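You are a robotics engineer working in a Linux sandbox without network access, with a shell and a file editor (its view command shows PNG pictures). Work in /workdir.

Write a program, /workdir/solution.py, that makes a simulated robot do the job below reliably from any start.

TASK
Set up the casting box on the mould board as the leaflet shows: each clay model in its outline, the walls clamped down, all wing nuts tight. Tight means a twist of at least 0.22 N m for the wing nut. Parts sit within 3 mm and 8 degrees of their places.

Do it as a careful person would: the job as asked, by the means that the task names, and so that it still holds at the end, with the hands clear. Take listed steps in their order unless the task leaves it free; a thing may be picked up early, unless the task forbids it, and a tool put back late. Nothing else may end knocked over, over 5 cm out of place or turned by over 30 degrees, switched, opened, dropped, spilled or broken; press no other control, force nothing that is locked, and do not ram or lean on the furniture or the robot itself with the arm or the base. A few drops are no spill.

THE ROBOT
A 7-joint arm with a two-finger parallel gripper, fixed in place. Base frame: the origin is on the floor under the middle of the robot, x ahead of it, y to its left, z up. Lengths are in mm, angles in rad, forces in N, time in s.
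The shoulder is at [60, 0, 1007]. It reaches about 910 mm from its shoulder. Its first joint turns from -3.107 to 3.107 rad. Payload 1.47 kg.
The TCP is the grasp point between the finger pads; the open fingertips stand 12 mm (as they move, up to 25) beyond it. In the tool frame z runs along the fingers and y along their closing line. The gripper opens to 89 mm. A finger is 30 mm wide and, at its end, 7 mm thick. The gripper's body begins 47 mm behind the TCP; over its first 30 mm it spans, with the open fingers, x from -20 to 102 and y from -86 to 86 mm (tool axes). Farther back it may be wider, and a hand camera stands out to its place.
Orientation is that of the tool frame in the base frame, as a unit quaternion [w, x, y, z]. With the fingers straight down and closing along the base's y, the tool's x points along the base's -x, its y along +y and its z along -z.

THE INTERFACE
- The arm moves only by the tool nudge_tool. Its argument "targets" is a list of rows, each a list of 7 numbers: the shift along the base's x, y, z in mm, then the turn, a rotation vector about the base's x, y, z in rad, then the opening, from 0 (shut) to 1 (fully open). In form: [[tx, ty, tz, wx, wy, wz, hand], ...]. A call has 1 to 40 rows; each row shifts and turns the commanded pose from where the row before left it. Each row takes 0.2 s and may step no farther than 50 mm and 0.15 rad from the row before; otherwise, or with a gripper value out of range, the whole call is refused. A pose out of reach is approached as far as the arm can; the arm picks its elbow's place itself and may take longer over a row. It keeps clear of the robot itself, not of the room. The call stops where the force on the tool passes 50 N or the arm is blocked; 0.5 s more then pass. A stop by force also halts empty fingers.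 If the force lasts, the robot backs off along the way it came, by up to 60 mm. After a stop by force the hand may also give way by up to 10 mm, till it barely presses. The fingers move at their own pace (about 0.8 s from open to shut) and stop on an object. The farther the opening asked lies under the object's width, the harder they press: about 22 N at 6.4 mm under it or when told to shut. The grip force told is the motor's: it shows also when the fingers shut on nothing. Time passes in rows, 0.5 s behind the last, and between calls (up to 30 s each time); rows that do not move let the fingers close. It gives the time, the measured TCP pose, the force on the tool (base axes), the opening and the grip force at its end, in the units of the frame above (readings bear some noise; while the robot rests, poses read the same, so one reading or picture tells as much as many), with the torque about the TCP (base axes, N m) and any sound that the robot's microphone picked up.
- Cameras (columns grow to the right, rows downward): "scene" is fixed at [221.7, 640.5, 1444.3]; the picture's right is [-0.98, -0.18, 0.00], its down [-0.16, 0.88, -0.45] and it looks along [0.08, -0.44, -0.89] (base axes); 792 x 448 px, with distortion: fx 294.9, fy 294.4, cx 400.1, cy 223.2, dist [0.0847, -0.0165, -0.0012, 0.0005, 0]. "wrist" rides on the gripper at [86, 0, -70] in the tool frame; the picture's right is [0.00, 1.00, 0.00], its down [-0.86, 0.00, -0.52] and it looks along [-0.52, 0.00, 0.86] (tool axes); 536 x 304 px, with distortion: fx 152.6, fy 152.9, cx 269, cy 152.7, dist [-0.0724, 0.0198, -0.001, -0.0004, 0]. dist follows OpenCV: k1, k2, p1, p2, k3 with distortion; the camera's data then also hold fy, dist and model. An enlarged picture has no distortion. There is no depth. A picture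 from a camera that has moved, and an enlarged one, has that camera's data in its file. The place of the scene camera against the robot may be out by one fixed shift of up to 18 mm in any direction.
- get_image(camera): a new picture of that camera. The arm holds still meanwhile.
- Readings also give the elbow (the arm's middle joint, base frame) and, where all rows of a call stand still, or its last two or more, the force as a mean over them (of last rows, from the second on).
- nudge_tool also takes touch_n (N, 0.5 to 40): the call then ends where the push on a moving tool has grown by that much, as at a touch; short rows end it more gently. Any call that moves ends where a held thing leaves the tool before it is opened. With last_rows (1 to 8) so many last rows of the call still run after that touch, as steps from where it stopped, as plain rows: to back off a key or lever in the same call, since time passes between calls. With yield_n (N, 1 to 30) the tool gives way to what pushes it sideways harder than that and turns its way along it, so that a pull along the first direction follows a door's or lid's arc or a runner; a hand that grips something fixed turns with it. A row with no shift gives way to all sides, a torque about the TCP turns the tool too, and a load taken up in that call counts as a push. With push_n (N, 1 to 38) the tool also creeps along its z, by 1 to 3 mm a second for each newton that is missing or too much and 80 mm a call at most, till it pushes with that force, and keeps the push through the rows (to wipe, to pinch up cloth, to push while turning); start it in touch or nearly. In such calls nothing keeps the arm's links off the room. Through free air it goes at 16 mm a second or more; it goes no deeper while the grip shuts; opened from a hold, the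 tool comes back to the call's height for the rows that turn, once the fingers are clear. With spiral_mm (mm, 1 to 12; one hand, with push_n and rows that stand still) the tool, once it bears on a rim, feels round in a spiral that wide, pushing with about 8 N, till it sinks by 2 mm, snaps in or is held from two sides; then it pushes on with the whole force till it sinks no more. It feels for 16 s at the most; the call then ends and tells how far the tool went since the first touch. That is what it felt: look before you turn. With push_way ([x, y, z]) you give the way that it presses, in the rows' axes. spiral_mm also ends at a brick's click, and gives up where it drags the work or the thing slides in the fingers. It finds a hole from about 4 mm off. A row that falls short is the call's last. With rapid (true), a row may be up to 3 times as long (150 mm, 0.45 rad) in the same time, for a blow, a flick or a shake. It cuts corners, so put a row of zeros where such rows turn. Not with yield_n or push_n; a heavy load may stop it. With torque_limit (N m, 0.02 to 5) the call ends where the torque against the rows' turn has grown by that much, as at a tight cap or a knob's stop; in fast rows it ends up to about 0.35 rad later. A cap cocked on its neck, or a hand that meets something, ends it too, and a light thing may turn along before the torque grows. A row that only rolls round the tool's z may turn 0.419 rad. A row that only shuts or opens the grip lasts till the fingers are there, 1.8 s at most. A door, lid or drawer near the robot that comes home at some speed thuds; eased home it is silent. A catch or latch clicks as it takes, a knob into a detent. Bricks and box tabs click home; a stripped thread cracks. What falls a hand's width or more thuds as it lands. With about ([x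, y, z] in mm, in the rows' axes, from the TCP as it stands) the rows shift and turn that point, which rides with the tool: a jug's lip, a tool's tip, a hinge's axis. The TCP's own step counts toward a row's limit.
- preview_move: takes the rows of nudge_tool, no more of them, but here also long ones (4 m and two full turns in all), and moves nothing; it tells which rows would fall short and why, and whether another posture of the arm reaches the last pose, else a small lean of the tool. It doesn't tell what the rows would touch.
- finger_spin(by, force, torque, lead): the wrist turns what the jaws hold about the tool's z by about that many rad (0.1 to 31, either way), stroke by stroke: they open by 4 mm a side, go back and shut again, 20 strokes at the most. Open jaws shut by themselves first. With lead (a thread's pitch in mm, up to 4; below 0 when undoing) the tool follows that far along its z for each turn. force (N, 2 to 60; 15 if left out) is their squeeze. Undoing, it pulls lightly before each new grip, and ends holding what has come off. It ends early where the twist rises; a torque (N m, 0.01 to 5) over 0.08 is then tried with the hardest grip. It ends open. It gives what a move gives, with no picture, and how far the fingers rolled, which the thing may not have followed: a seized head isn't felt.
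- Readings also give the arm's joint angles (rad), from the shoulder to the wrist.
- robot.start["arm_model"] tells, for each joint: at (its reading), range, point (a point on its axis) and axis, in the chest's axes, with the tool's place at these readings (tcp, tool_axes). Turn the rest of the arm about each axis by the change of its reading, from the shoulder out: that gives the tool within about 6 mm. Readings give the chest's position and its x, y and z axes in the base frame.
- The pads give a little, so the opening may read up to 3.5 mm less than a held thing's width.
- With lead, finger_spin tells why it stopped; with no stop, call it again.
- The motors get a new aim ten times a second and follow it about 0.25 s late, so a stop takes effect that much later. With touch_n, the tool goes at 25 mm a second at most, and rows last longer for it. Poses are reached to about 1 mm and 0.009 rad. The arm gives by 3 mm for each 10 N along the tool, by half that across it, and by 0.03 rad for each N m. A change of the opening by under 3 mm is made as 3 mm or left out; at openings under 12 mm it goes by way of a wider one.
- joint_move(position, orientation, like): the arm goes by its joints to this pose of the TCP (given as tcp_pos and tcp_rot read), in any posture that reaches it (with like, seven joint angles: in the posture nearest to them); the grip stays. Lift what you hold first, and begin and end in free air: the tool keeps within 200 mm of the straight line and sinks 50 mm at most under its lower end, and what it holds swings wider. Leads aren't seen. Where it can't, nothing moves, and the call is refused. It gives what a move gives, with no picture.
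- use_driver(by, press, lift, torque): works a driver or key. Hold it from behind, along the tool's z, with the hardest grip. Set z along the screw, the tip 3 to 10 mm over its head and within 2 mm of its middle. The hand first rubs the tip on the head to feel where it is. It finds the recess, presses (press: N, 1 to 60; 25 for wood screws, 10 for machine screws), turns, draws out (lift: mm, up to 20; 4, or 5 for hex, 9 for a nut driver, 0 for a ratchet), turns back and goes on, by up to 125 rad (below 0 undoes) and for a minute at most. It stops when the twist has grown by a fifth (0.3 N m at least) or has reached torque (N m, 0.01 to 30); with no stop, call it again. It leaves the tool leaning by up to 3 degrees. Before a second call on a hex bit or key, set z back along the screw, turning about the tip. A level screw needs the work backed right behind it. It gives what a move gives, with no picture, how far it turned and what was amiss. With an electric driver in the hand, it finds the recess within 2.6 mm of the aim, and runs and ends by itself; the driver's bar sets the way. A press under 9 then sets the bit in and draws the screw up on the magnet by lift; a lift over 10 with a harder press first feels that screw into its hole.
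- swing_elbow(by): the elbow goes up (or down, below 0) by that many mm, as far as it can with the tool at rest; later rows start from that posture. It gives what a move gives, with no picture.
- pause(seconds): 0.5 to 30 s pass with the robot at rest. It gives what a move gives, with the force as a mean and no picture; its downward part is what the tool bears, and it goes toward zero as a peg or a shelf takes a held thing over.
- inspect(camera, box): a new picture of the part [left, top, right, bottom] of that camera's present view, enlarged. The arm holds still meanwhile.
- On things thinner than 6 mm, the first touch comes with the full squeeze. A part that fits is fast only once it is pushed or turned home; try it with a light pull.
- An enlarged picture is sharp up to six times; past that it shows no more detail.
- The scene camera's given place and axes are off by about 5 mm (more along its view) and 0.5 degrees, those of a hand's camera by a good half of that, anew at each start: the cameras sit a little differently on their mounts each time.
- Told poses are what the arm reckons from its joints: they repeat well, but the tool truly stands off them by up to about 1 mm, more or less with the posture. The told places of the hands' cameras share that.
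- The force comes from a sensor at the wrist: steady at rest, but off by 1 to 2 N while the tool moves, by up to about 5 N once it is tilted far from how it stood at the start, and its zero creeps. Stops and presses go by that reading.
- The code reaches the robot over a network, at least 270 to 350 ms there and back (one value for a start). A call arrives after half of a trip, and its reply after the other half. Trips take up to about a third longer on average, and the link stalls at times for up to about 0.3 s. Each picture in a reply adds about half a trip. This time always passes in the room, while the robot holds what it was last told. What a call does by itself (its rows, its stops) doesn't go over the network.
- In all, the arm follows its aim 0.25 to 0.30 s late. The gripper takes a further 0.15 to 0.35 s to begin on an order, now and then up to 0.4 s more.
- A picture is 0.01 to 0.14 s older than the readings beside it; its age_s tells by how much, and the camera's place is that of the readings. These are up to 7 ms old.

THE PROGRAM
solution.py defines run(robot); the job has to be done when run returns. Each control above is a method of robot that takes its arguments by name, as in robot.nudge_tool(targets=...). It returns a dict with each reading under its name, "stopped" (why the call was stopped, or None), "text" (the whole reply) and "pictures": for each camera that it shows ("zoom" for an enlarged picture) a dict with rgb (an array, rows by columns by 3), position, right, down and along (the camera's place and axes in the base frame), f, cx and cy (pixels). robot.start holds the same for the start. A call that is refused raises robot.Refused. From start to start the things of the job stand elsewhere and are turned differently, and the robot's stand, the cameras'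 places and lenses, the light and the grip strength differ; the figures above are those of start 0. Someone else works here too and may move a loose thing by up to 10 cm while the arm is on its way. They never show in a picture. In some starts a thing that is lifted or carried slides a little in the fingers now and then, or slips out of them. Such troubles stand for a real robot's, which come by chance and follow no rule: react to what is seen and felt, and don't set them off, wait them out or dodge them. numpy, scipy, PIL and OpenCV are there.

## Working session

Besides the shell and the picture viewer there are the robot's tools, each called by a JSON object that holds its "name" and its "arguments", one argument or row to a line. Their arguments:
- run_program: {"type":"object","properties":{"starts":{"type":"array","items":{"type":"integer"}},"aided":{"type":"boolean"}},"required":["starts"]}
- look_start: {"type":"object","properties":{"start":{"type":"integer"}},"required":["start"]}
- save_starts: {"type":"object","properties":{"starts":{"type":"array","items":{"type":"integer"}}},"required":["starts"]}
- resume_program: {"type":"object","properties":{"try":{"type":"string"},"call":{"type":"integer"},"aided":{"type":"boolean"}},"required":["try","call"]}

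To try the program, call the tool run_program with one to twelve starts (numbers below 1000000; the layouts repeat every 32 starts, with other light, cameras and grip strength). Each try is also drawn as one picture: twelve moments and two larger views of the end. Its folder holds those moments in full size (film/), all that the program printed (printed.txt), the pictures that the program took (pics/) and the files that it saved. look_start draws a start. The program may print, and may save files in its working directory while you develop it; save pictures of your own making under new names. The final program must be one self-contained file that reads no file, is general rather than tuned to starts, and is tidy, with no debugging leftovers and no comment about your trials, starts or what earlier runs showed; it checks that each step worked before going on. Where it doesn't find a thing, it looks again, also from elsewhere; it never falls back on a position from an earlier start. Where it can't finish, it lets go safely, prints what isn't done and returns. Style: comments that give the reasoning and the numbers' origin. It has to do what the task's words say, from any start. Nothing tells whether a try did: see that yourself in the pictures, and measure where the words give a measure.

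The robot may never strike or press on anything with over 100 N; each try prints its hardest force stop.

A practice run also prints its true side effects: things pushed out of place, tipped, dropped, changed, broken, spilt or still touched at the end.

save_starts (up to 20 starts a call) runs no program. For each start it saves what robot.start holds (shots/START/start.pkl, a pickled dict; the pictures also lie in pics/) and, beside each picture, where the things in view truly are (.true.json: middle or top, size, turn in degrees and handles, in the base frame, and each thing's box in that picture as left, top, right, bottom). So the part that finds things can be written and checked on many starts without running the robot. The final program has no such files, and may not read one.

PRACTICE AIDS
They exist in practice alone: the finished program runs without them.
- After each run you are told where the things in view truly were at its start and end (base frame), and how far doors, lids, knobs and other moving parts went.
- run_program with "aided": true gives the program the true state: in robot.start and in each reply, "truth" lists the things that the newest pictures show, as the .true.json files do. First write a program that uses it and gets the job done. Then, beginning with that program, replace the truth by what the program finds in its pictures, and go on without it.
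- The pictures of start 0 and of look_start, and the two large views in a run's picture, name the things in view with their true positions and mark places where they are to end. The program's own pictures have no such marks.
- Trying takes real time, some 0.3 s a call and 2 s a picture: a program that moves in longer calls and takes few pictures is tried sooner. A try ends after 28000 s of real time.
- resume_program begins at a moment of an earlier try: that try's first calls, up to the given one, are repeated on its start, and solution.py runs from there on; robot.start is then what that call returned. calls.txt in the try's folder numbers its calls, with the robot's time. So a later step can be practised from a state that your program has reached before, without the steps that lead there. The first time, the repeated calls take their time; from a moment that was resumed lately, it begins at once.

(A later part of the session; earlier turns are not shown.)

```bash
cd /workdir && cat dev/p3.py dev/p4.py
```

```text
# ---------------------------------------------------------------------------
# The hand and the arm.
# ---------------------------------------------------------------------------
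FULL_GAP = 88.7
FINGERS_DOWN = pose(turn=(0, np.pi, 0))
STILL = np.zeros(6)    # a row that doesn't move


def tip_length(gap):
    """How far the fingertips stand beyond the TCP: they swing on 55 mm links, from 12 out to 25 mm."""
    return np.sqrt(55.0 ** 2 - (gap / 2 - 8.9) ** 2) - 30.0


def box_points(x, y, z, step):
    """Points on the faces of a box, at most step apart."""
    axes = [np.linspace(a, b, int(abs(b - a) / step) + 2) for a, b in (x, y, z)]
    points = np.stack(np.meshgrid(*axes), -1).reshape(-1, 3)
    return points[(np.isclose(points, points.min(0)) | np.isclose(points, points.max(0))).any(1)]


def finger_boxes(gap):
    """A finger is 32 mm wide, 7 mm thick over its last 18 mm and 12 mm thick above."""
    tip = tip_length(gap)
    return [((-16, 16), (side * gap / 2, side * (gap / 2 + thick)), (tip - top, tip - bottom))
            for side in (1, -1) for thick, bottom, top in ((7, 0, 18), (12, 18, 45))]


@functools.lru_cache(None)
def finger_shape(gap):
    return Shape([(rect(*x, *y), *z) for x, y, z in finger_boxes(gap)], step=20)


@functools.lru_cache(None)
def finger_points(gap):
    return np.vstack([box_points(*box, 3.0) for box in finger_boxes(gap)])


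@functools.lru_cache(None)
def body_points(gap):
    """The rest of the hand in the tool frame, as measured in pictures of it."""
    tip = tip_length(gap)
    boxes = [((-22, 22), (-51, 51), (-90, -47)), ((-37, 37), (-51, 51), (-190, -90)),
             ((-57, -34), (-30, 30), (-120, -78)),    # the cable box
             ((69, 107), (-19, 19), (-103, -64)), ((37, 90), (-10, 10), (-150, -95))]    # camera and bracket
    boxes += [((-14, 14), (side * gap / 2, side * (gap / 2 + out)), (tip - 90, tip - above))    # the links
              for side in (1, -1) for out, above in ((20, 42), (31, 56), (42, 68))]
    return np.vstack([box_points(*box, 10.0) for box in boxes])


# The last links, in the tool frame with the wrist at 0: the sixth joint lies 247 mm behind
# the TCP and 76 mm toward the robot.
WRIST_POINTS = np.vstack([box_points((-45, 45), (-45, 45), (-290, -190), 12.0),
                          box_points((-121, -45), (-75, 75), (-292, -202), 12.0)])


class Failed(Exception):
    """A step didn't work."""


class Arm:
    def __init__(self, robot):
        self.robot = robot
        self._read(robot.start)
        self.aim = self.T
        self.hand = min(1.0, self.gap / FULL_GAP)
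        model, chest = robot.start["arm_model"], np.array(robot.start["chest position"])
        self.zero, self.limits = np.array(model["at"]), np.array(model["range"])
        self.points, self.axes = np.array(model["point"]) + chest, unit(model["axis"])
        self.shoulder = self.points[0]
        self.home = pose(np.array(model["tcp"]) + chest)
        self.home[:3, :3] = Rotation.from_matrix(np.array(model["tool_axes"]).T).as_matrix()

    def _read(self, reply):
        w, x, y, z = reply["tcp_rot"]
        self.T = pose(reply["tcp_pos"], Rotation.from_quat([x, y, z, w]).as_rotvec())
        self.gap, self.joints = reply["finger_gap"], np.array(reply["joint angles"])
        self.force, self.torque = np.array(reply["force"]), np.array(reply["wrist_torque"])
        self.stopped, self.text = reply["stopped"], reply["text"]
        return reply

    def call(self, control, **arguments):
        try:
            return self._read(getattr(self.robot, control)(**arguments))
        except self.robot.Refused as refusal:
            raise Failed(f"the robot refused a move ({refusal})") from refusal

    # A tool pose is described by the bearing, radius and height of the TCP about the shoulder,
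    # the wrist's angle, and the lean from the vertical. Paths that are straight in these
    # keep the same distance from the robot and never cross the wrist's end stop.
    def polar(self, T):
        x, y = T[:2, 3] - self.shoulder[:2]
        bearing, axis = np.arctan2(y, x), np.cross(-UP, T[:3, 2])
        lean = unit(axis) * np.arctan2(np.linalg.norm(axis), -T[2, 2])
        yaw = yaw_of(pose(turn=-lean) @ T @ FINGERS_DOWN)
        return np.r_[bearing, np.hypot(x, y), T[2, 3], wrap(bearing - yaw - np.pi), lean[:2]]

    def cartesian(self, polar):
        bearing, radius, z, wrist, *lean = polar
        x, y = self.shoulder[:2] + radius * np.array([np.cos(bearing), np.sin(bearing)])
        return pose((x, y, z), (*lean, 0)) @ flat(0, 0, 0, bearing - wrist - np.pi) @ FINGERS_DOWN

    def radius(self, point):
        return np.linalg.norm(point[:2] - self.shoulder[:2])

    def posture(self, T):
        """The joints for a tool pose with the elbow straight up (third joint at 0); None if out of reach."""
        bearing, radius, _, wrist, *_ = self.polar(T)
        bend = np.interp(radius, (200, 700), (2.9, 0.9))
        q = np.array([bearing, 1.35 - 0.6 * bend, 0, bend, 0, 1.0, wrist])
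        for _ in range(25):
            turns = Rotation.from_rotvec(self.axes * (q - self.zero)[:, None]).as_matrix()
            chain, axes, points = np.eye(4), [], []
            for R, axis, point in zip(turns, self.axes, self.points):
                axes.append(chain[:3, :3] @ axis)
                points.append(apply(chain, point))
                chain = chain @ np.vstack([np.c_[R, point - R @ point], (0, 0, 0, 1)])
            tool = chain @ self.home
            # Lengths count in units of 300 mm, about a link, to be of a size with the angles.
            error = difference(T, tool, np.eye(3)) / (300, 300, 300, 1, 1, 1)
            if np.linalg.norm(error) < 1e-3:
                inside = (q > self.limits[:, 0] + 0.02).all() and (q < self.limits[:, 1] - 0.02).all()
                return q if inside and q[3] > 0.6 else None    # the arm is stretched straight at 0.4
            J = np.c_[np.cross(axes, tool[:3, 3] - points) / 300, axes].T
            J[:, 2] = 0
            q = q + np.clip(J.T @ np.linalg.solve(J @ J.T + 1e-3 * np.eye(6), error), -0.4, 0.4)
        return None

    def path(self, start, target, step=45.0, turn=0.135):
        """The poses after start on the way to target."""
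        a, b = self.polar(start), self.polar(target)
        b[0] = a[0] + wrap(b[0] - a[0])
        length = np.linalg.norm(target[:3, 3] - start[:3, 3])
        if length < 80 and np.linalg.norm(rotvec(target @ inv(start))) < 0.3:
            way = difference(target, start, np.eye(3))
            n = int(max(length / step, np.linalg.norm(way[3:]) / turn)) + 1
            return [stepped(start, way * (i + 1) / n, np.eye(3)) for i in range(n)]
        d = b - a
        length = np.linalg.norm([d[0] * max(a[1], b[1]), d[1], d[2]])
        n = int(max(length / step, np.hypot(d[0] - d[3], 1.5 * np.linalg.norm(d[4:])) / turn) * 1.05) + 1
        return [self.cartesian(a + d * (i + 1) / n) for i in range(n)]

    def rows(self, steps, gaps=None, **options):
        """Runs steps of the commanded pose, each with its own opening if gaps are given."""
        hands = np.clip(np.divide(gaps, FULL_GAP), 0, 1) if gaps else [self.hand] * len(steps)
        rows = [[*map(float, step), float(hand)] for step, hand in zip(steps, hands)]
        for i in range(0, len(rows), 40):
            self.call("nudge_tool", targets=rows[i:i + 40], **options)
            self.hand = rows[i:i + 40][-1][6]
            if self.stopped:
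                self.aim = self.T
                break
            for row in rows[i:i + 40]:
                self.aim = stepped(self.aim, np.array(row[:6]), np.eye(3))

    def follow(self, poses, rest=2, **options):
        """Moves through the poses; rest rows at the end let the lagging motors arrive."""
        steps = [difference(b, a, np.eye(3)) for a, b in zip([self.aim] + poses, poses)]
        self.rows(steps + [STILL] * rest, **options)

    def move(self, target, step=45.0, turn=0.135, **options):
        self.follow(self.path(self.aim, target, step, turn), **options)

    def error(self, target):
        way = difference(target, self.T, np.eye(3))
        return np.linalg.norm(way[:3]), np.linalg.norm(way[3:])

    def settle(self):
        """At rest in free air the tool is where it was told to go, give or take 0.5 mm: this keeps aim true."""
        self.aim = stepped(self.aim, 0.3 * difference(self.T, self.aim, np.eye(3)), np.eye(3))

    def set_gap(self, gap):
        self.rows([STILL] * 2, [gap] * 2)

    def straighten(self, target):
        """Goes to target by the joints, ending with the elbow over the arm's plane."""
        q = self.posture(target)
        if q is not None:
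            x, y, z, w = Rotation.from_matrix(target[:3, :3]).as_quat()
            with contextlib.suppress(Failed):    # the posture only helps, so a refusal does no harm
                self.call("joint_move", position=target[:3, 3].tolist(), orientation=[w, x, y, z], like=q.tolist())
                self.aim = self.T


# ---------------------------------------------------------------------------
# Finding the board, and calibrating the hand camera on it.
# ---------------------------------------------------------------------------
TABLE_HEIGHTS = (710.0, 740.0, 770.0)    # what work tables measure; the board's size tells the true one


def plan_view(picture, image, frame, half, step):
    """The image as it lies on the xy plane of a frame, and its pixels per mm there (0 out of view)."""
    x, y = np.meshgrid(*(np.arange(-h, h + 0.01, step) for h in half))
    points = apply(frame, np.dstack([x, y, 0 * x]))
    return picture.sample(image, picture.project(points)), picture.shows(points, 2) * picture.pixels_per_mm(points)


def spot_board(picture, around, reach):
    """The best match of a white plate with four grey grooves in a wide picture: (correlation, pose)."""
    step, half = 5.0, 215.0
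    whiteness = np.sqrt(picture.rgb.min(2).astype(np.float32))
    x, y = np.meshgrid(*[np.arange(-half, half + 0.01, step / 2)] * 2)
    best = (-1.0, None)
    for z in np.add(TABLE_HEIGHTS, BOARD_THICK):
        view, seen = plan_view(picture, whiteness, flat(*around[:2], z), [reach + half] * 2, step)
        view = np.where(seen, view, np.median(whiteness)).astype(np.float32)
        for yaw in np.radians(np.arange(0, 180, 4)):
            u, v = np.abs(x * np.cos(yaw) + y * np.sin(yaw)), np.abs(y * np.cos(yaw) - x * np.sin(yaw))
            beyond = np.maximum(u - BOARD_HALF[0], v - BOARD_HALF[1])
            groove = (np.abs(u - GROOVE_X) < GROOVE_HALF) | (np.abs(v - GROOVE_Y) < GROOVE_HALF)
            plate = cv2.GaussianBlur((beyond < 0) * (1 - 0.5 * groove), (0, 0), 1)[::2, ::2]
            area = beyond[::2, ::2] < 14    # the plate and a dark rim of table round it
            plate = (plate - plate[area].mean()) * area
            match, mean, square = (cv2.matchTemplate(image, kernel.astype(np.float32), cv2.TM_CCORR)
                                   for image, kernel in ((view, plate), (view, area / area.sum()),
                                                         (view * view, area / area.sum())))
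            match /= np.linalg.norm(plate) * np.sqrt(area.sum() * (square - mean * mean).clip(1))
            _, score, _, cell = cv2.minMaxLoc(match)
            if score > best[0]:
                best = score, flat(*(around[:2] + step * np.array(cell) - reach), z, yaw)
    return best


def fit_outlines(picture, guesses, reach):
    """The board's pose as one close picture shows it, if it lies within reach of one of the guesses."""
    shifts = grid((1, 0, 0), (0, 1, 0), reach, reach, 1.5)
    fits = [refine(OUTLINES, T, [picture], (8, 8, 15, 0.02, 0.02, 0.1), reaches=(3.5, 2.5, 1.8, 1.2, 0.8, 0.6))
            for T in sweep(OUTLINES, guesses, shifts, [picture], 1.0, keep=4)]
    return max(fits, key=lambda fit: fit.support)


def calibrate(pictures, boards):
    """The camera's correction and the board's pose with which all pictures agree.

    boards: the board's pose as each picture shows it without a correction.
    """
    start = flat(*np.mean([T[:3, 3] for T in boards], axis=0), yaw_of(boards[0]))
    matches = []
    for picture, T in zip(pictures, boards):
        points = apply(T, OUTLINES.point)
        uv, normals, weight = picture.find_edges(points, OUTLINES.tangent @ T[:3, :3].T, 0.6, lines=True)
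        good = (weight > 0.3) & picture.shows(points, 4)
        matches.append((picture, OUTLINES.point[good], uv[good],
                        normals[good] / picture.pixels_per_mm(points[good])[:, None]))

    def unpack(x):
        return pose(x[:3], x[3:6]), stepped(start, x[6:], np.eye(3))

    def misses(x):
        correction, board = unpack(x)
        out = []
        for picture, points, uv, normals in matches:
            picture.correct(correction)
            out.append(((picture.project(apply(board, points)) - uv) * normals).sum(1))
        return np.concatenate(out)

    # The board lies level: its two tilts stay at 0.
    free = np.delete(np.eye(12), (9, 10), axis=1) * ([1] * 3 + [0.01] * 3 + [1] * 3 + [0.01])
    solution = optimize.least_squares(lambda x: misses(free @ x), np.zeros(10), loss="soft_l1", f_scale=0.3)
    return (*unpack(free @ solution.x), np.sqrt(np.mean(misses(free @ solution.x) ** 2)))


# ---------------------------------------------------------------------------
# Finding things that rest on a level surface: their outlines are matched against
# a plan view of the pictures' edges, and the best matches are fitted in full.
# ---------------------------------------------------------------------------
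PLAN_STEP = 1.5


class Rest:
    """One way for a shape to rest on a surface at z = 0, centred on the z axis."""

    def __init__(self, kind, turn=np.eye(4), period=2 * np.pi, level=None, prop=0.0):
        """period: the turn about the vertical after which it looks the same.

        level: the height of the edges to match, if it isn't that of most edges that show from above.
        prop: the height of a bump that it rocks on.
        """
        shape, R = SHAPES[kind], turn[:3, :3]
        x, y, _ = apply(turn, shape.middle)
        self.T = shifted(turn, (-x, -y, prop - apply(turn, shape.vertices)[:, 2].min()))
        self.tilt = 0.003 + prop / shape.radius / 2
        if level == 0:
            edges = np.flatnonzero(shape.point[:, 2] < 0.1)
        else:
            edges = shape.edges_from(apply(inv(self.T), (1, 2, 5000)))
            edges = edges[np.maximum(shape.face_a[edges] @ R[2], shape.face_b[edges] @ R[2]) > 0.05]
        points, tangents = apply(self.T, shape.point[edges]), shape.tangent[edges] @ R.T
        self.level = 2 * round(np.median(points[:, 2]) / 2) if level is None else level
        near = (np.abs(points[:, 2] - self.level) < 8) & (np.abs(tangents[:, 2]) < 0.7)
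        self.points = points[near] @ (1, 1j, 0)
        self.ways = np.exp(2j * np.angle(tangents[near] @ (1, 1j, 0)))
        # Turns are tried so finely that the outline's tips move by 3 mm.
        self.yaws = np.linspace(0, period, int(period * np.abs(self.points).max() / 3) + 1, endpoint=False)


def shadow(things, eye, frame, half):
    """The cells of a plan view that things cover as seen from the eye, with a rim of 2 mm."""
    mask = np.zeros([int(2 * h / PLAN_STEP) + 1 for h in half[::-1]], np.uint8)
    eye = apply(inv(frame), eye)
    for shape, T in things:
        for corners in shape.corners:
            corners = apply(inv(frame) @ T, corners)
            flattened = eye[:2] + (corners - eye)[:, :2] * eye[2] / (eye[2] - corners[:, 2:]).clip(20)
            cv2.fillConvexPoly(mask, cv2.convexHull(np.round((flattened + half) / PLAN_STEP).astype(np.int32)), 1)
    return cv2.dilate(mask, np.ones((3, 3), np.uint8)) > 0


def edge_field(pictures, frame, half, known):
    """The edges on a frame's plane as complex numbers: strength from 0 to 1, and twice their direction."""
    total, weights = 0, 1e-9
    for picture in pictures:
        tone, scale = plan_view(picture, picture.tone, frame, half, PLAN_STEP)
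        gx, gy = (cv2.Sobel(tone, -1, i, 1 - i, scale=1 / 8) for i in (1, 0))
        field = ((gy - 1j * gx) ** 2).sum(2)
        strength = np.sqrt(np.abs(field)) + 1e-6
        # Where pictures overlap, the one with the finest pixels counts most.
        weight = scale ** 4 * ~shadow(picture.screens + known, picture.eye, frame, half)
        total, weights = total + weight * field / strength / (strength + 0.3), weights + weight
    return ndimage.gaussian_filter(total / weights, 0.8).astype(np.complex64)


class Search:
    """Looks for shapes on the plane of a frame, within half (x, y) of its origin, beside the known things."""

    def __init__(self, pictures, frame, half, known):
        self.pictures, self.frame, self.half = pictures, frame, np.array(half, float)
        # What lies under the plane is background.
        self.known = [(shape, T) for shape, T in known if apply(T, shape.vertices)[:, 2].max() > frame[2, 3] + 1]
        self.spectra = {}

    def matches(self, rest, keep):
        """The poses at which the outline matches best, with their scores."""
        if rest.level not in self.spectra:
            field = edge_field(self.pictures, self.frame @ flat(0, 0, rest.level), self.half, self.known)
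            self.spectra[rest.level] = fft.fft2(field, [fft.next_fast_len(n) for n in field.shape])
        spectrum = self.spectra[rest.level]
        best, best_yaw = np.zeros(spectrum.shape, np.float32), np.zeros(spectrum.shape, np.float32)
        for yaw in rest.yaws:
            cells = np.round(-rest.points * np.exp(1j * yaw) / PLAN_STEP)
            template = np.zeros_like(spectrum)
            np.add.at(template, (cells.imag.astype(int) % best.shape[0], cells.real.astype(int) % best.shape[1]),
                      np.conj(rest.ways * np.exp(2j * yaw)) / len(cells))
            score = fft.ifft2(fft.fft2(template) * spectrum).real
            best_yaw[score > best] = yaw
            best = np.maximum(best, score)
        found = []
        for _ in range(keep):
            _, score, _, (x, y) = cv2.minMaxLoc(best)
            place = flat(*(PLAN_STEP * np.array((x, y)) - self.half), 0, best_yaw[y, x])
            found.append((score, self.frame @ place @ rest.T))
            # A long thing also matches all along itself.
            axes = int(max(6, rest.points.real.max() / 2.5) / PLAN_STEP), int(5 / PLAN_STEP)
            cv2.ellipse(best, (x, y), axes, float(np.degrees(best_yaw[y, x])), 0, 360, 0, -1)
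        return [(score, T) for score, T in found if score > 0.08]

    def find(self, kind, rests, keep, askew):
        """The best matches of a kind of thing, as (merit, fitted pose, the picture that shows it best).

        The merit adds half the match's score to the fit's support: the true thing gets 0.8 to 1.3.
        A thing that may lie askew has more ways to fit a picture, so it has to fit them all.
        """
        shape, fits = SHAPES[kind], []
        for rest in rests:
            tilt = 0.3 if askew else rest.tilt
            for score, T in self.matches(rest, keep):
                picture = max(self.pictures, key=lambda p: len(shape.edges_seen(T, p, self.known)) ** 2
                              * p.pixels_per_mm(T[:3, 3]))
                fit = refine(shape, T, self.pictures if askew else [picture], (5, 5, 0.3 + 20 * tilt, tilt, tilt, 0.2),
                             screens=self.known, reaches=(3.5, 2.5, 1.8, 1.2, 0.8, 0.6))
                if not askew:
                    place = fit.T @ inv(rest.T)
                    fit.T = flat(*place[:2, 3], self.frame[2, 3], yaw_of(place)) @ rest.T
                # A thing of which less than half is in view can't be told from a look-alike.
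                in_view = min(1, 2 * fit.count / len(shape.edges_from(apply(inv(fit.T), picture.eye))))
                fits.append((fit.support * in_view + score / 2, fit.T, picture))
        return fits


def peg_tone(picture, name, T):
    """How bright the brighter of a model's peg places is against its surroundings, with the model's frame at T."""
    ring = np.c_[oval(0, 0, 1, sides=12), np.zeros(12)]

    def tone(place, radius):
        pixels = picture.project(apply(T, (*place, 0) + radius * ring))
        return np.median(picture.sample(picture.tone, pixels[None]).mean(2))

    return max(tone(place, 1.2) / tone(place, 5) for place in PEG_PLACES[name])


# A nut that lies on its side rolls onto one wing, by 14.7 degrees. One that has fallen
# may also lie on both wing tips and the hub's rim, with its axis dipping by 32.7 degrees.
NUT_DIP = 0.57
RESTS = {name: [Rest(name, period=np.pi if name == "leaf" else 2 * np.pi)] for name in MODELS}
RESTS.update({
    "long wall": [Rest("long wall", period=np.pi)],
    "short wall": [Rest("short wall", period=np.pi)],
    "bar": [Rest("bar", period=np.pi)],
    "washer": [Rest("washer", period=0)],
    "nut": [Rest("nut", pose(turn=(0, roll, 0)) @ STANDING) for roll in (0.257, -0.257)]
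           + [Rest("nut", period=np.pi, level=16),    # midway between the tops of hub and wings
              Rest("nut", pose(turn=(NUT_DIP, 0, 0)) @ STANDING)],
    "leaflet": [Rest("leaflet", flat(0, 0, 0, yaw), np.pi, level=0) for yaw in (0, np.pi)],
    "tub": [Rest("tub", period=0, level=0)],
})
# Further ways in which a part may lie after a fall.
OVERTURNED = pose((0, 0, MODEL_THICK), (0, np.pi, 0))
FALLEN = {name: [Rest(name, OVERTURNED, prop=RELIEF)] for name in MODELS}
FALLEN.update({kind: [Rest(kind, flat(0, 0, 0, yaw) @ STANDING, np.pi) for yaw in (0, np.pi)]
               for kind in ("long wall", "short wall")})
FALLEN["washer"] = [Rest("washer", STANDING, np.pi, level=16)]
```

```bash
cd /workdir && cat dev/p5.py dev/p6.py
```

```text
# ---------------------------------------------------------------------------
# What stands on the table, and how the hand can take it.
# ---------------------------------------------------------------------------
# As an obstacle the leaflet is a stair, so that the hand may work close to its foot.
# The tub is given 12 mm more: it is seen from afar, and is as high as the hand's wide parts.
BULKS = {
    "leaflet": Shape([(rect(-210, 210, 126 * z / 269 - 97, 97), 0, z + 27) for z in range(0, 269, 27)], step=200),
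    "tub": Shape([(oval(0, 0, 78.5), 0, 125)], step=200),
}
ROBOT_COLUMN = Shape([(oval(0, 0, 80, sides=12), 0, 400)], step=200)
# A part that is tipped up this far, to about 30 degrees from upright, falls onto its foot.
# Tipped farther, the wrist would touch the table.
TIPPINGS = np.radians((65, 62, 59))
# For a quarter turn the hand first leans the other way; at 44 degrees the camera would touch the table.
HEAD_START, WALL_HEAD_START = np.radians((28, 40))


class Thing:
    def __init__(self, kind, T, askew=False):
        self.kind, self.shape, self.T, self.askew = kind, SHAPES[kind], T, askew
        self.bulk = BULKS.get(kind, self.shape)
        self.long = self.shape.radius > 60
        self.placed = False
        self.bad_grasps = []

    @property
    def centre(self):
        return apply(self.T, self.shape.middle)

    @property
    def foot(self):
        return apply(self.T, self.shape.vertices)[:, 2].min()

    def let_go(self, T, level):
        """Takes the pose in which it ends when it is let go at T on a level surface."""
        self.T = T
        if upright(self):
            self.T = flat(*T[:2, 3], level, yaw_of(T))


class Heights:
    """The highest top within a margin of each square millimetre of the table."""
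    HALF = 1000

    def __init__(self, things, floor, margin):
        self.corner = floor[:2] - self.HALF
        self.map = np.full((2 * self.HALF,) * 2, floor[2], np.float32)
        prisms = [apply(T, corners) for shape, T in things for corners in shape.corners]
        for corners in sorted(prisms, key=lambda c: c[:, 2].max()):
            hull = np.round(16 * cv2.convexHull((corners[:, :2] - self.corner).astype(np.float32))).astype(np.int32)
            top = float(max(floor[2], corners[:, 2].max()))
            cv2.fillConvexPoly(self.map, hull, top, shift=4)
            cv2.polylines(self.map, [hull], True, top, int(2 * margin), shift=4)

    def room(self, points):
        """How far the points could sink."""
        x, y = np.round(points[:, :2] - self.corner).astype(int).clip(0, 2 * self.HALF - 1).T
        return (points[:, 2] - self.map[y, x]).min()


class Bench:
    def __init__(self, board, shoulder):
        self.board, self.things, self.rack, self.clutter = board, [], [], []
        self.table = board[2, 3] - BOARD_THICK
        self.floor = np.r_[shoulder[:2], self.table]
        self.fixtures = [(BOARD, board), (PEGS, board)] + [(STUD, board @ flat(x, y, 0)) for x, y in STUDS]
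        # The table is known to be there wherever things have stood on it, and between those places.
        self.ground = box(BOARD.vertices, board, 0)[:, :2]

    def add(self, thing):
        self.things.append(thing)
        self.ground = np.vstack([self.ground, apply(thing.T, thing.shape.vertices)[:, :2]])

    def on_table(self, points, margin):
        hull = cv2.convexHull(self.ground.astype(np.float32))
        return all(cv2.pointPolygonTest(hull, (float(x), float(y)), True) > margin for x, y, _ in points)

    def loose(self, kind=None):
        return [t for t in self.things if not t.placed and t.kind in KIT and kind in (None, t.kind)]

    def part_at(self, kind, place):
        """The part of this kind that has been put at a place on the board, or None."""
        goal = (self.board @ place)[:2, 3]
        return next((t for t in self.things if t.placed and t.kind == kind and np.linalg.norm(t.T[:2, 3] - goal) < 10),
                    None)

    def screens(self, without=None):
        return self.fixtures + [(t.shape, t.T) for t in self.things if t is not without]

    def heights(self, margin, without=None):
        things = [(t.bulk, t.T) for t in self.things if t is not without] + [(ROBOT_COLUMN, flat(*self.floor))]
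        return Heights(self.fixtures + self.rack + self.clutter + things, self.floor, margin)


def closing_lines(thing, square=True):
    """Where level jaws meet the thing; if square, only at two points straight across, so that it won't turn.

    Gives frames under the middle of those points, with y along the closing line, and the widths.
    """
    points = apply(thing.T, thing.shape.point)
    for turn in np.radians(np.arange(0, 360, 5 if square else 15)):
        frame = flat(*thing.centre[:2], thing.foot, yaw_of(thing.T) + turn)
        x, y, _ = apply(inv(frame), points).T
        a, b = np.meshgrid(x[y > y.max() - 0.25], x[y < y.min() + 0.25])
        # Of the pairs that face each other within 5 degrees, the one nearest the thing's middle.
        middles = (a + b)[np.abs(a - b) < 0.09 * np.ptp(y)] / 2 if square else np.zeros(1)
        if len(middles) and np.ptp(y) < (55 if thing.long else 50):
            yield frame @ flat(middles[np.abs(middles).argmin()], (y.max() + y.min()) / 2, 0), np.ptp(y)


class Grasp:
    def __init__(self, thing, line, width, offset=0.0, lean=(0.0, 0.0), play=7.0):
        """offset: of the fingers along their width. lean: about tool x and y. play: of each open finger."""
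        self.width, self.gap, self.least = width, width + 2 * play, width - 4
        T = line @ FINGERS_DOWN @ pose(turn=(*lean, 0)) @ pose((offset, 0, -tip_length(width)))
        self.fingers = np.vstack([finger_points(round(width)), finger_points(round(self.gap))])
        self.T = shifted(T, UP * (line[2, 3] + tip_height(thing) - apply(T, self.fingers)[:, 2].min()))
        self.hold = inv(self.T) @ thing.T    # the thing's pose in the tool frame
        # Narrow grips through the thing's middle, with the middle of the pads, hold best.
        astray = np.linalg.norm(line[:2, 3] - thing.centre[:2])
        self.cost = width / 20 + astray / 4 + abs(offset) / thing.shape.radius * 2 + (7 - play) / 4
        self.cost += 5 * sum(abs(wrap(yaw_of(self.T) - yaw, np.pi)) < 0.3 for yaw in thing.bad_grasps)


def tip_height(thing):
    """How far over a thing's foot the fingertips end."""
    if thing.kind == "nut":
        return 3.0 if upright(thing) else 0.6    # a lying nut's lower wing is only 4 mm high
    if "wall" in thing.kind:
        return 30.0 if upright(thing) else 2.4    # above the rack's ribs
    if thing.kind in MODELS and not upright(thing):
        return 2.0 - RELIEF if face_down(thing) else 7.0
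    return 1.2 if thing.kind == "washer" else 2.0


def upright(thing):
    return lean_of(thing.T) < 0.7    # a nut's balance point, on the rim of its foot, is at 40 degrees


def on_edge(thing):
    return "wall" in thing.kind and upright(thing)


def dipping(thing):
    return thing.kind == "nut" and lean_of(thing.T) > np.pi / 2 + NUT_DIP / 2


def face_down(thing):
    return thing.kind in MODELS and lean_of(thing.T) > 0.75 * np.pi


def placing_grasps(thing):
    """Upright grasps from which the thing can go straight to its place."""
    if thing.kind == "nut":
        return hub_grasps(thing)
    # Long things are held a little toward the camera's end, which brings a slot or hole into its view.
    offsets = {"long wall": [15], "short wall": [15], "bar": [25]}.get(thing.kind, [0, 5, -5, 10, -10])
    return [Grasp(thing, line, width, offset, play=play) for line, width in closing_lines(thing)
            for offset in offsets for play in (7, 4)]


def hub_grasps(nut):
    """Grasps across a standing nut's hub, with its wings between the fingers: so it can't twist out of them."""
    return [Grasp(nut, flat(*nut.T[:2, 3], nut.foot, yaw_of(nut.T) + half), 2 * NUT_HUB, play=play)
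            for half in (0, np.pi) for play in (7, 4)]


def tipping_grasps(thing):
    """Grasps from which a lying thing is tipped up about the closing line, the camera's side rising.

    What needs a full quarter turn is taken with the hand leaning the other way, and so with a finger's corner.
    """
    if face_down(thing):
        return [Grasp(thing, line, width, 2, (0, -HEAD_START), play)
                for line, width in closing_lines(thing) for play in (7, 4)]
    x, y, _ = thing.T[:3, 2]

    def line(along, up):
        return flat(*apply(thing.T, (along, 0, up))[:2], thing.foot, np.arctan2(-y, -x))

    if thing.kind == "nut":    # by the wing ends, with the fingers' edge 8 mm from its foot
        return [Grasp(thing, line(0, 15.5), NUT_SPAN - 0.5, 10 if dipping(thing) else 8.5, play=play)
                for play in (7, 4)]
    if "wall" in thing.kind:    # by a tab, with one finger in the slot and 2 mm from the slot's end
        tab, up = thing.shape.vertices[:, 0].max() - TAB / 2, 27.0 if thing.kind == "long wall" else 9.6
        return [Grasp(thing, line(end * tab, up), TAB, 0, (0, -WALL_HEAD_START), (SLOT - 7) / 2) for end in (1, -1)]
    # What stands on its rim is taken across its breadth, with the fingers' edge.
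    middle = flat(*thing.centre[:2], thing.foot, np.arctan2(-y, -x))
    across = apply(inv(middle) @ thing.T, thing.shape.vertices)[:, 1]
    middle = middle @ flat(0, (across.max() + across.min()) / 2, 0)
    return [Grasp(thing, middle @ flat(0, 0, 0, half), np.ptp(across), 11, play=play)
            for half in (0, np.pi) for play in (7, 4)]


def both_ways(along, across):
    """The turns about tool x and y that lean the hand by these angles about its closing line and across it."""
    return {(a * across, b * along) for a in (1, -1) for b in (1, -1)}


def fetching_grasps(thing, along, across):
    """Any square grasps that lean by these angles."""
    lines, grasps = list(closing_lines(thing)), []
    if thing.kind == "nut" and not upright(thing):
        # Along its axis a lying nut is 21 mm wide, or 16 where the jaws meet only one wing and turn it.
        x, y, _ = thing.T[:3, 2]
        lines += [(flat(*thing.centre[:2], thing.foot, np.arctan2(y, x) + side * np.pi / 2), 18.5 + 2 * dipping(thing))
                  for side in (1, -1)]
    for line, width in lines:
        for lean in both_ways(along, across):
            if thing.long:
                offsets = [0, 40, -40] + [75, -75] * bool(across)
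            else:    # a leaning finger reaches down with one corner only, so the thing is taken 3 mm from that
                offsets = [13 * np.sign(lean[1])] if along else [0, 6, -6, 12, -12]
            grasps += [Grasp(thing, line, width, offset, lean, play) for offset in offsets for play in (6, 3.5)]
    return grasps


def rough_grasps(thing, along, across):
    """Grasps from any side and at any depth, for what lies hemmed in or askew: it turns as the jaws shut."""
    depths = np.arange(0, thing.centre[2] - thing.foot - tip_height(thing) + 2, 3.0)
    grasps = [Grasp(thing, shifted(line, UP * up), width, offset, lean, 5)
              for line, width in closing_lines(thing, thing.long) for up in depths
              for lean in both_ways(along, across) for offset in ([11 * np.sign(lean[1])] if along else (0, 9, -9))]
    for grasp in grasps:
        grasp.least = 3.0
        grasp.cost += grasp.T[2, 3] / 3
    return grasps


# ---------------------------------------------------------------------------
# Looking and moving among the things.
# ---------------------------------------------------------------------------
# The camera's line to what it is aimed at, in the tool frame: nearly along the fingers and well clear of them.
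SIGHT = np.array([-0.17, 0, 1])
WRIST_LIMIT = 2.75    # the joint ends at 3.05 and drifts by up to 0.3 against this angle


class NoWay(Failed):
    """A move wasn't begun."""


class Worker:
    def __init__(self, robot):
        self.arm = Arm(robot)
        self.pictures = robot.start["pictures"]
        self.mount = inv(self.arm.T) @ told_camera(self.pictures["wrist"])
        self.correction = np.eye(4)
        self.ceiling = self.pictures["scene"]["position"][2] - 60    # the scene camera hangs over the table
        self.bench = None
        self.held = self.hold = self.width = None    # the thing in the jaws, its pose there, its width

    def hand_points(self, T, gap):
        wrist = apply(flat(0, 0, 0, -self.arm.polar(T)[3]), WRIST_POINTS)
        return apply(T, np.vstack([body_points(round(gap)), wrist]))

    def moving_points(self, T):
        """Points all over the hand, with the tool at T, and over what it holds."""
        points = [self.hand_points(T, self.arm.gap), apply(T, finger_points(round(self.arm.gap))[::3])]
        return np.vstack(points + ([apply(T @ self.hold, self.held.shape.point)] if self.held else []))

    def reaches(self, T, in_passing=False):
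        """Whether the arm gets to T with its wrist bent (a straight wrist may flip) and under the ceiling.

        Poses in passing have looser limits, so that there is a way between any two that are within the strict ones.
        """
        q, slack = self.arm.posture(T), float(in_passing)
        return (q is not None and q[5] > 0.33 - 0.13 * slack
                and abs(self.arm.polar(T)[3]) < WRIST_LIMIT + 0.1 + 0.05 * slack
                and self.hand_points(T, 0)[:, 2].max() < self.ceiling + 20 * slack)

    def routes(self, start, target):
        """Up, across and down: level with the higher end first, and drawn in toward the robot if need be."""
        def over(T, z):
            poses = (shifted(T, UP * rise) for rise in np.arange(z - T[2, 3], 0, -15))
            return next(filter(self.reaches, poses), T)

        ends = [self.arm.polar(T) for T in (start, target)]
        low, high = sorted(end[2] for end in ends)
        for z in [*np.arange(high, self.ceiling - 200, 15), *np.arange(high - 20, low, -20)]:
            first, last = over(start, z), over(target, z)
            for radius in (np.inf, 620, 500, 380):
                if radius == np.inf or radius < max(end[1] for end in ends):
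                    middle = [self.arm.cartesian([end[0], min(end[1], radius), z, *end[3:]]) for end in ends]
                    corners = [start, first, *middle, last, target]
                    yield [(a, b) for a, b in zip(corners, corners[1:]) if not np.allclose(a, b, atol=1e-3)]
        yield [(start, target)]

    def travel(self, target):
        """Goes to target by a way that keeps 12 mm beside and 10 mm above everything."""
        arm, heights = self.arm, self.bench.heights(12, self.held)

        def lift(T):    # straight up from a free pose is free
            return any(np.allclose(T[:2], end[:2], atol=1e-3) and T[2, 3] > end[2, 3] - 0.1
                       for end in (arm.aim, target))

        for legs in self.routes(arm.aim, target):
            poses = [T for a, b in legs for T in arm.path(a, b, 14, 0.06) if not lift(T)]
            if (all(heights.room(self.moving_points(T)) > 10 for T in poses)
                    and all(self.reaches(T, in_passing=True) for T in poses[::4])):
                # A part is carried at half speed, so that it isn't flung if it slips. The motors
                # lag, so a row of rest keeps them from cutting a corner.
                step = 22 if self.held else 45
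                arm.follow([T for a, b in legs for T in arm.path(a, b, step) + [b]], rest=1)
                return self.arrive(target)
        raise NoWay("there is no free way for the hand")

    def move(self, target, step=20.0):
        self.arm.move(target, step)
        self.arrive(target)

    def rise(self, height):
        self.move(shifted(self.arm.aim, UP * height), 15 if self.held else 30)

    def arrive(self, target):
        arm, stopped = self.arm, self.arm.stopped
        self.check_grip()
        distance, angle = arm.error(target)
        if stopped or distance > 5 or angle > 0.04:
            arm.aim = arm.T
            raise Failed(f"the arm didn't arrive: {stopped or 'it fell short'}")
        arm.settle()

    def lower(self, target, step, touch):
        """Goes straight down to target's height or until it touches; gives how far above that it ended."""
        arm, start = self.arm, self.arm.aim
        arm.move(shifted(start, UP * (target[2, 3] - start[2, 3])), step, touch_n=touch)
        if arm.stopped:    # a touch leaves the commanded pose on the line that it came down
            arm.aim = shifted(start, UP * (arm.T[2, 3] - start[2, 3]))
        self.check_grip()
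        return arm.T[2, 3] - target[2, 3]

    def check_grip(self):
        arm, thing = self.arm, self.held
        if not thing:
            return
        thing.T = arm.T @ self.hold
        if arm.stopped and "force" not in arm.stopped:
            arm.set_gap(0)    # gives empty fingers the time to shut
        if arm.gap < 2.5:    # less than a nut's wing, the thinnest thing here
            fall = self.bench.heights(1, thing).room(apply(thing.T, thing.shape.vertices))
            self.held, thing.T = None, shifted(thing.T, -UP * max(fall, 0))
            raise Failed(f"the {thing.kind} slipped out of the fingers")
        if arm.gap < self.width - 6:
            self.width = arm.gap
            raise Failed(f"the {thing.kind} has turned in the fingers")

    def look(self, points):
        """An enlarged picture from the hand camera that holds these points."""
        arm, camera = self.arm, self.arm.T @ self.mount
        lens = Picture({**self.pictures["wrist"], **dict(zip(("right", "down", "along", "position"), camera[:3].T))},
                       self.correction)
        size = np.array(lens.rgb.shape[1::-1])
        pixels = lens.project(points).clip(0, size)
        half = size / 2 * np.clip(((np.ptp(pixels, axis=0) + 4) / size).max(), 1 / 6, 1)
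        middle = np.clip((pixels.min(0) + pixels.max(0)) / 2, half, size - half)
        reply = arm.robot.inspect(camera="wrist", box=[round(v) for v in (*(middle - half), *(middle + half))])
        # The fingers are drawn 1 mm wide of their places, lest they hide the edges that they touch.
        return Picture(reply["pictures"]["zoom"], self.correction, [(finger_shape(round(arm.gap + 2)), arm.T)])

    def tool_pose(self, point, wrist, out=0.0, side=0.0):
        """The pose with the TCP at a point, leaning outward and sideways by these angles."""
        bearing, radius, z, *_ = self.arm.polar(flat(*point) @ FINGERS_DOWN)
        c, s = np.cos(bearing), np.sin(bearing)
        return self.arm.cartesian([bearing, radius, z, wrist, out * s + side * c, side * s - out * c])

    def view_pose(self, point, height, wrist, out=0.0, side=0.0):
        """The tool pose from which the camera looks at a point from that height above it."""
        T = self.tool_pose(point, wrist, out, side)
        ray = T[:3, :3] @ SIGHT
        return shifted(T, ray * height / ray[2] - T[:3, :3] @ self.mount[:3, 3])

    def go_to_view(self, point, height, wrist=0.0, out=0.0):
        """Travels to the free view of a point that is most like the one asked for."""
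        heights = self.bench.heights(14)
        options = sorted(itertools.product((1, 0.87, 0.75, 1.25, 1.5), {wrist, 0, 1.2, -1.2, 2.3, -2.3},
                                           np.arange(-0.36, 0.9, 0.12)),
                         key=lambda o: abs(o[0] - 1) + abs(o[1] - wrist) / 2 + abs(o[2] - out))
        poses = (self.view_pose(point, height * scale, turn, lean) for scale, turn, lean in options)
        free = (T for T in poses if heights.room(self.moving_points(T)) > 15 and self.reaches(T))
        for T in itertools.islice(free, 6):
            with contextlib.suppress(NoWay):
                self.travel(T)
                # Each move lets the elbow drift sideways a little, which eats up reach.
                if abs(self.arm.joints[2]) > 0.3 and heights.room(self.moving_points(T)) > 40:
                    self.arm.straighten(T)
                return
        raise NoWay("there is no free place for the camera")
```

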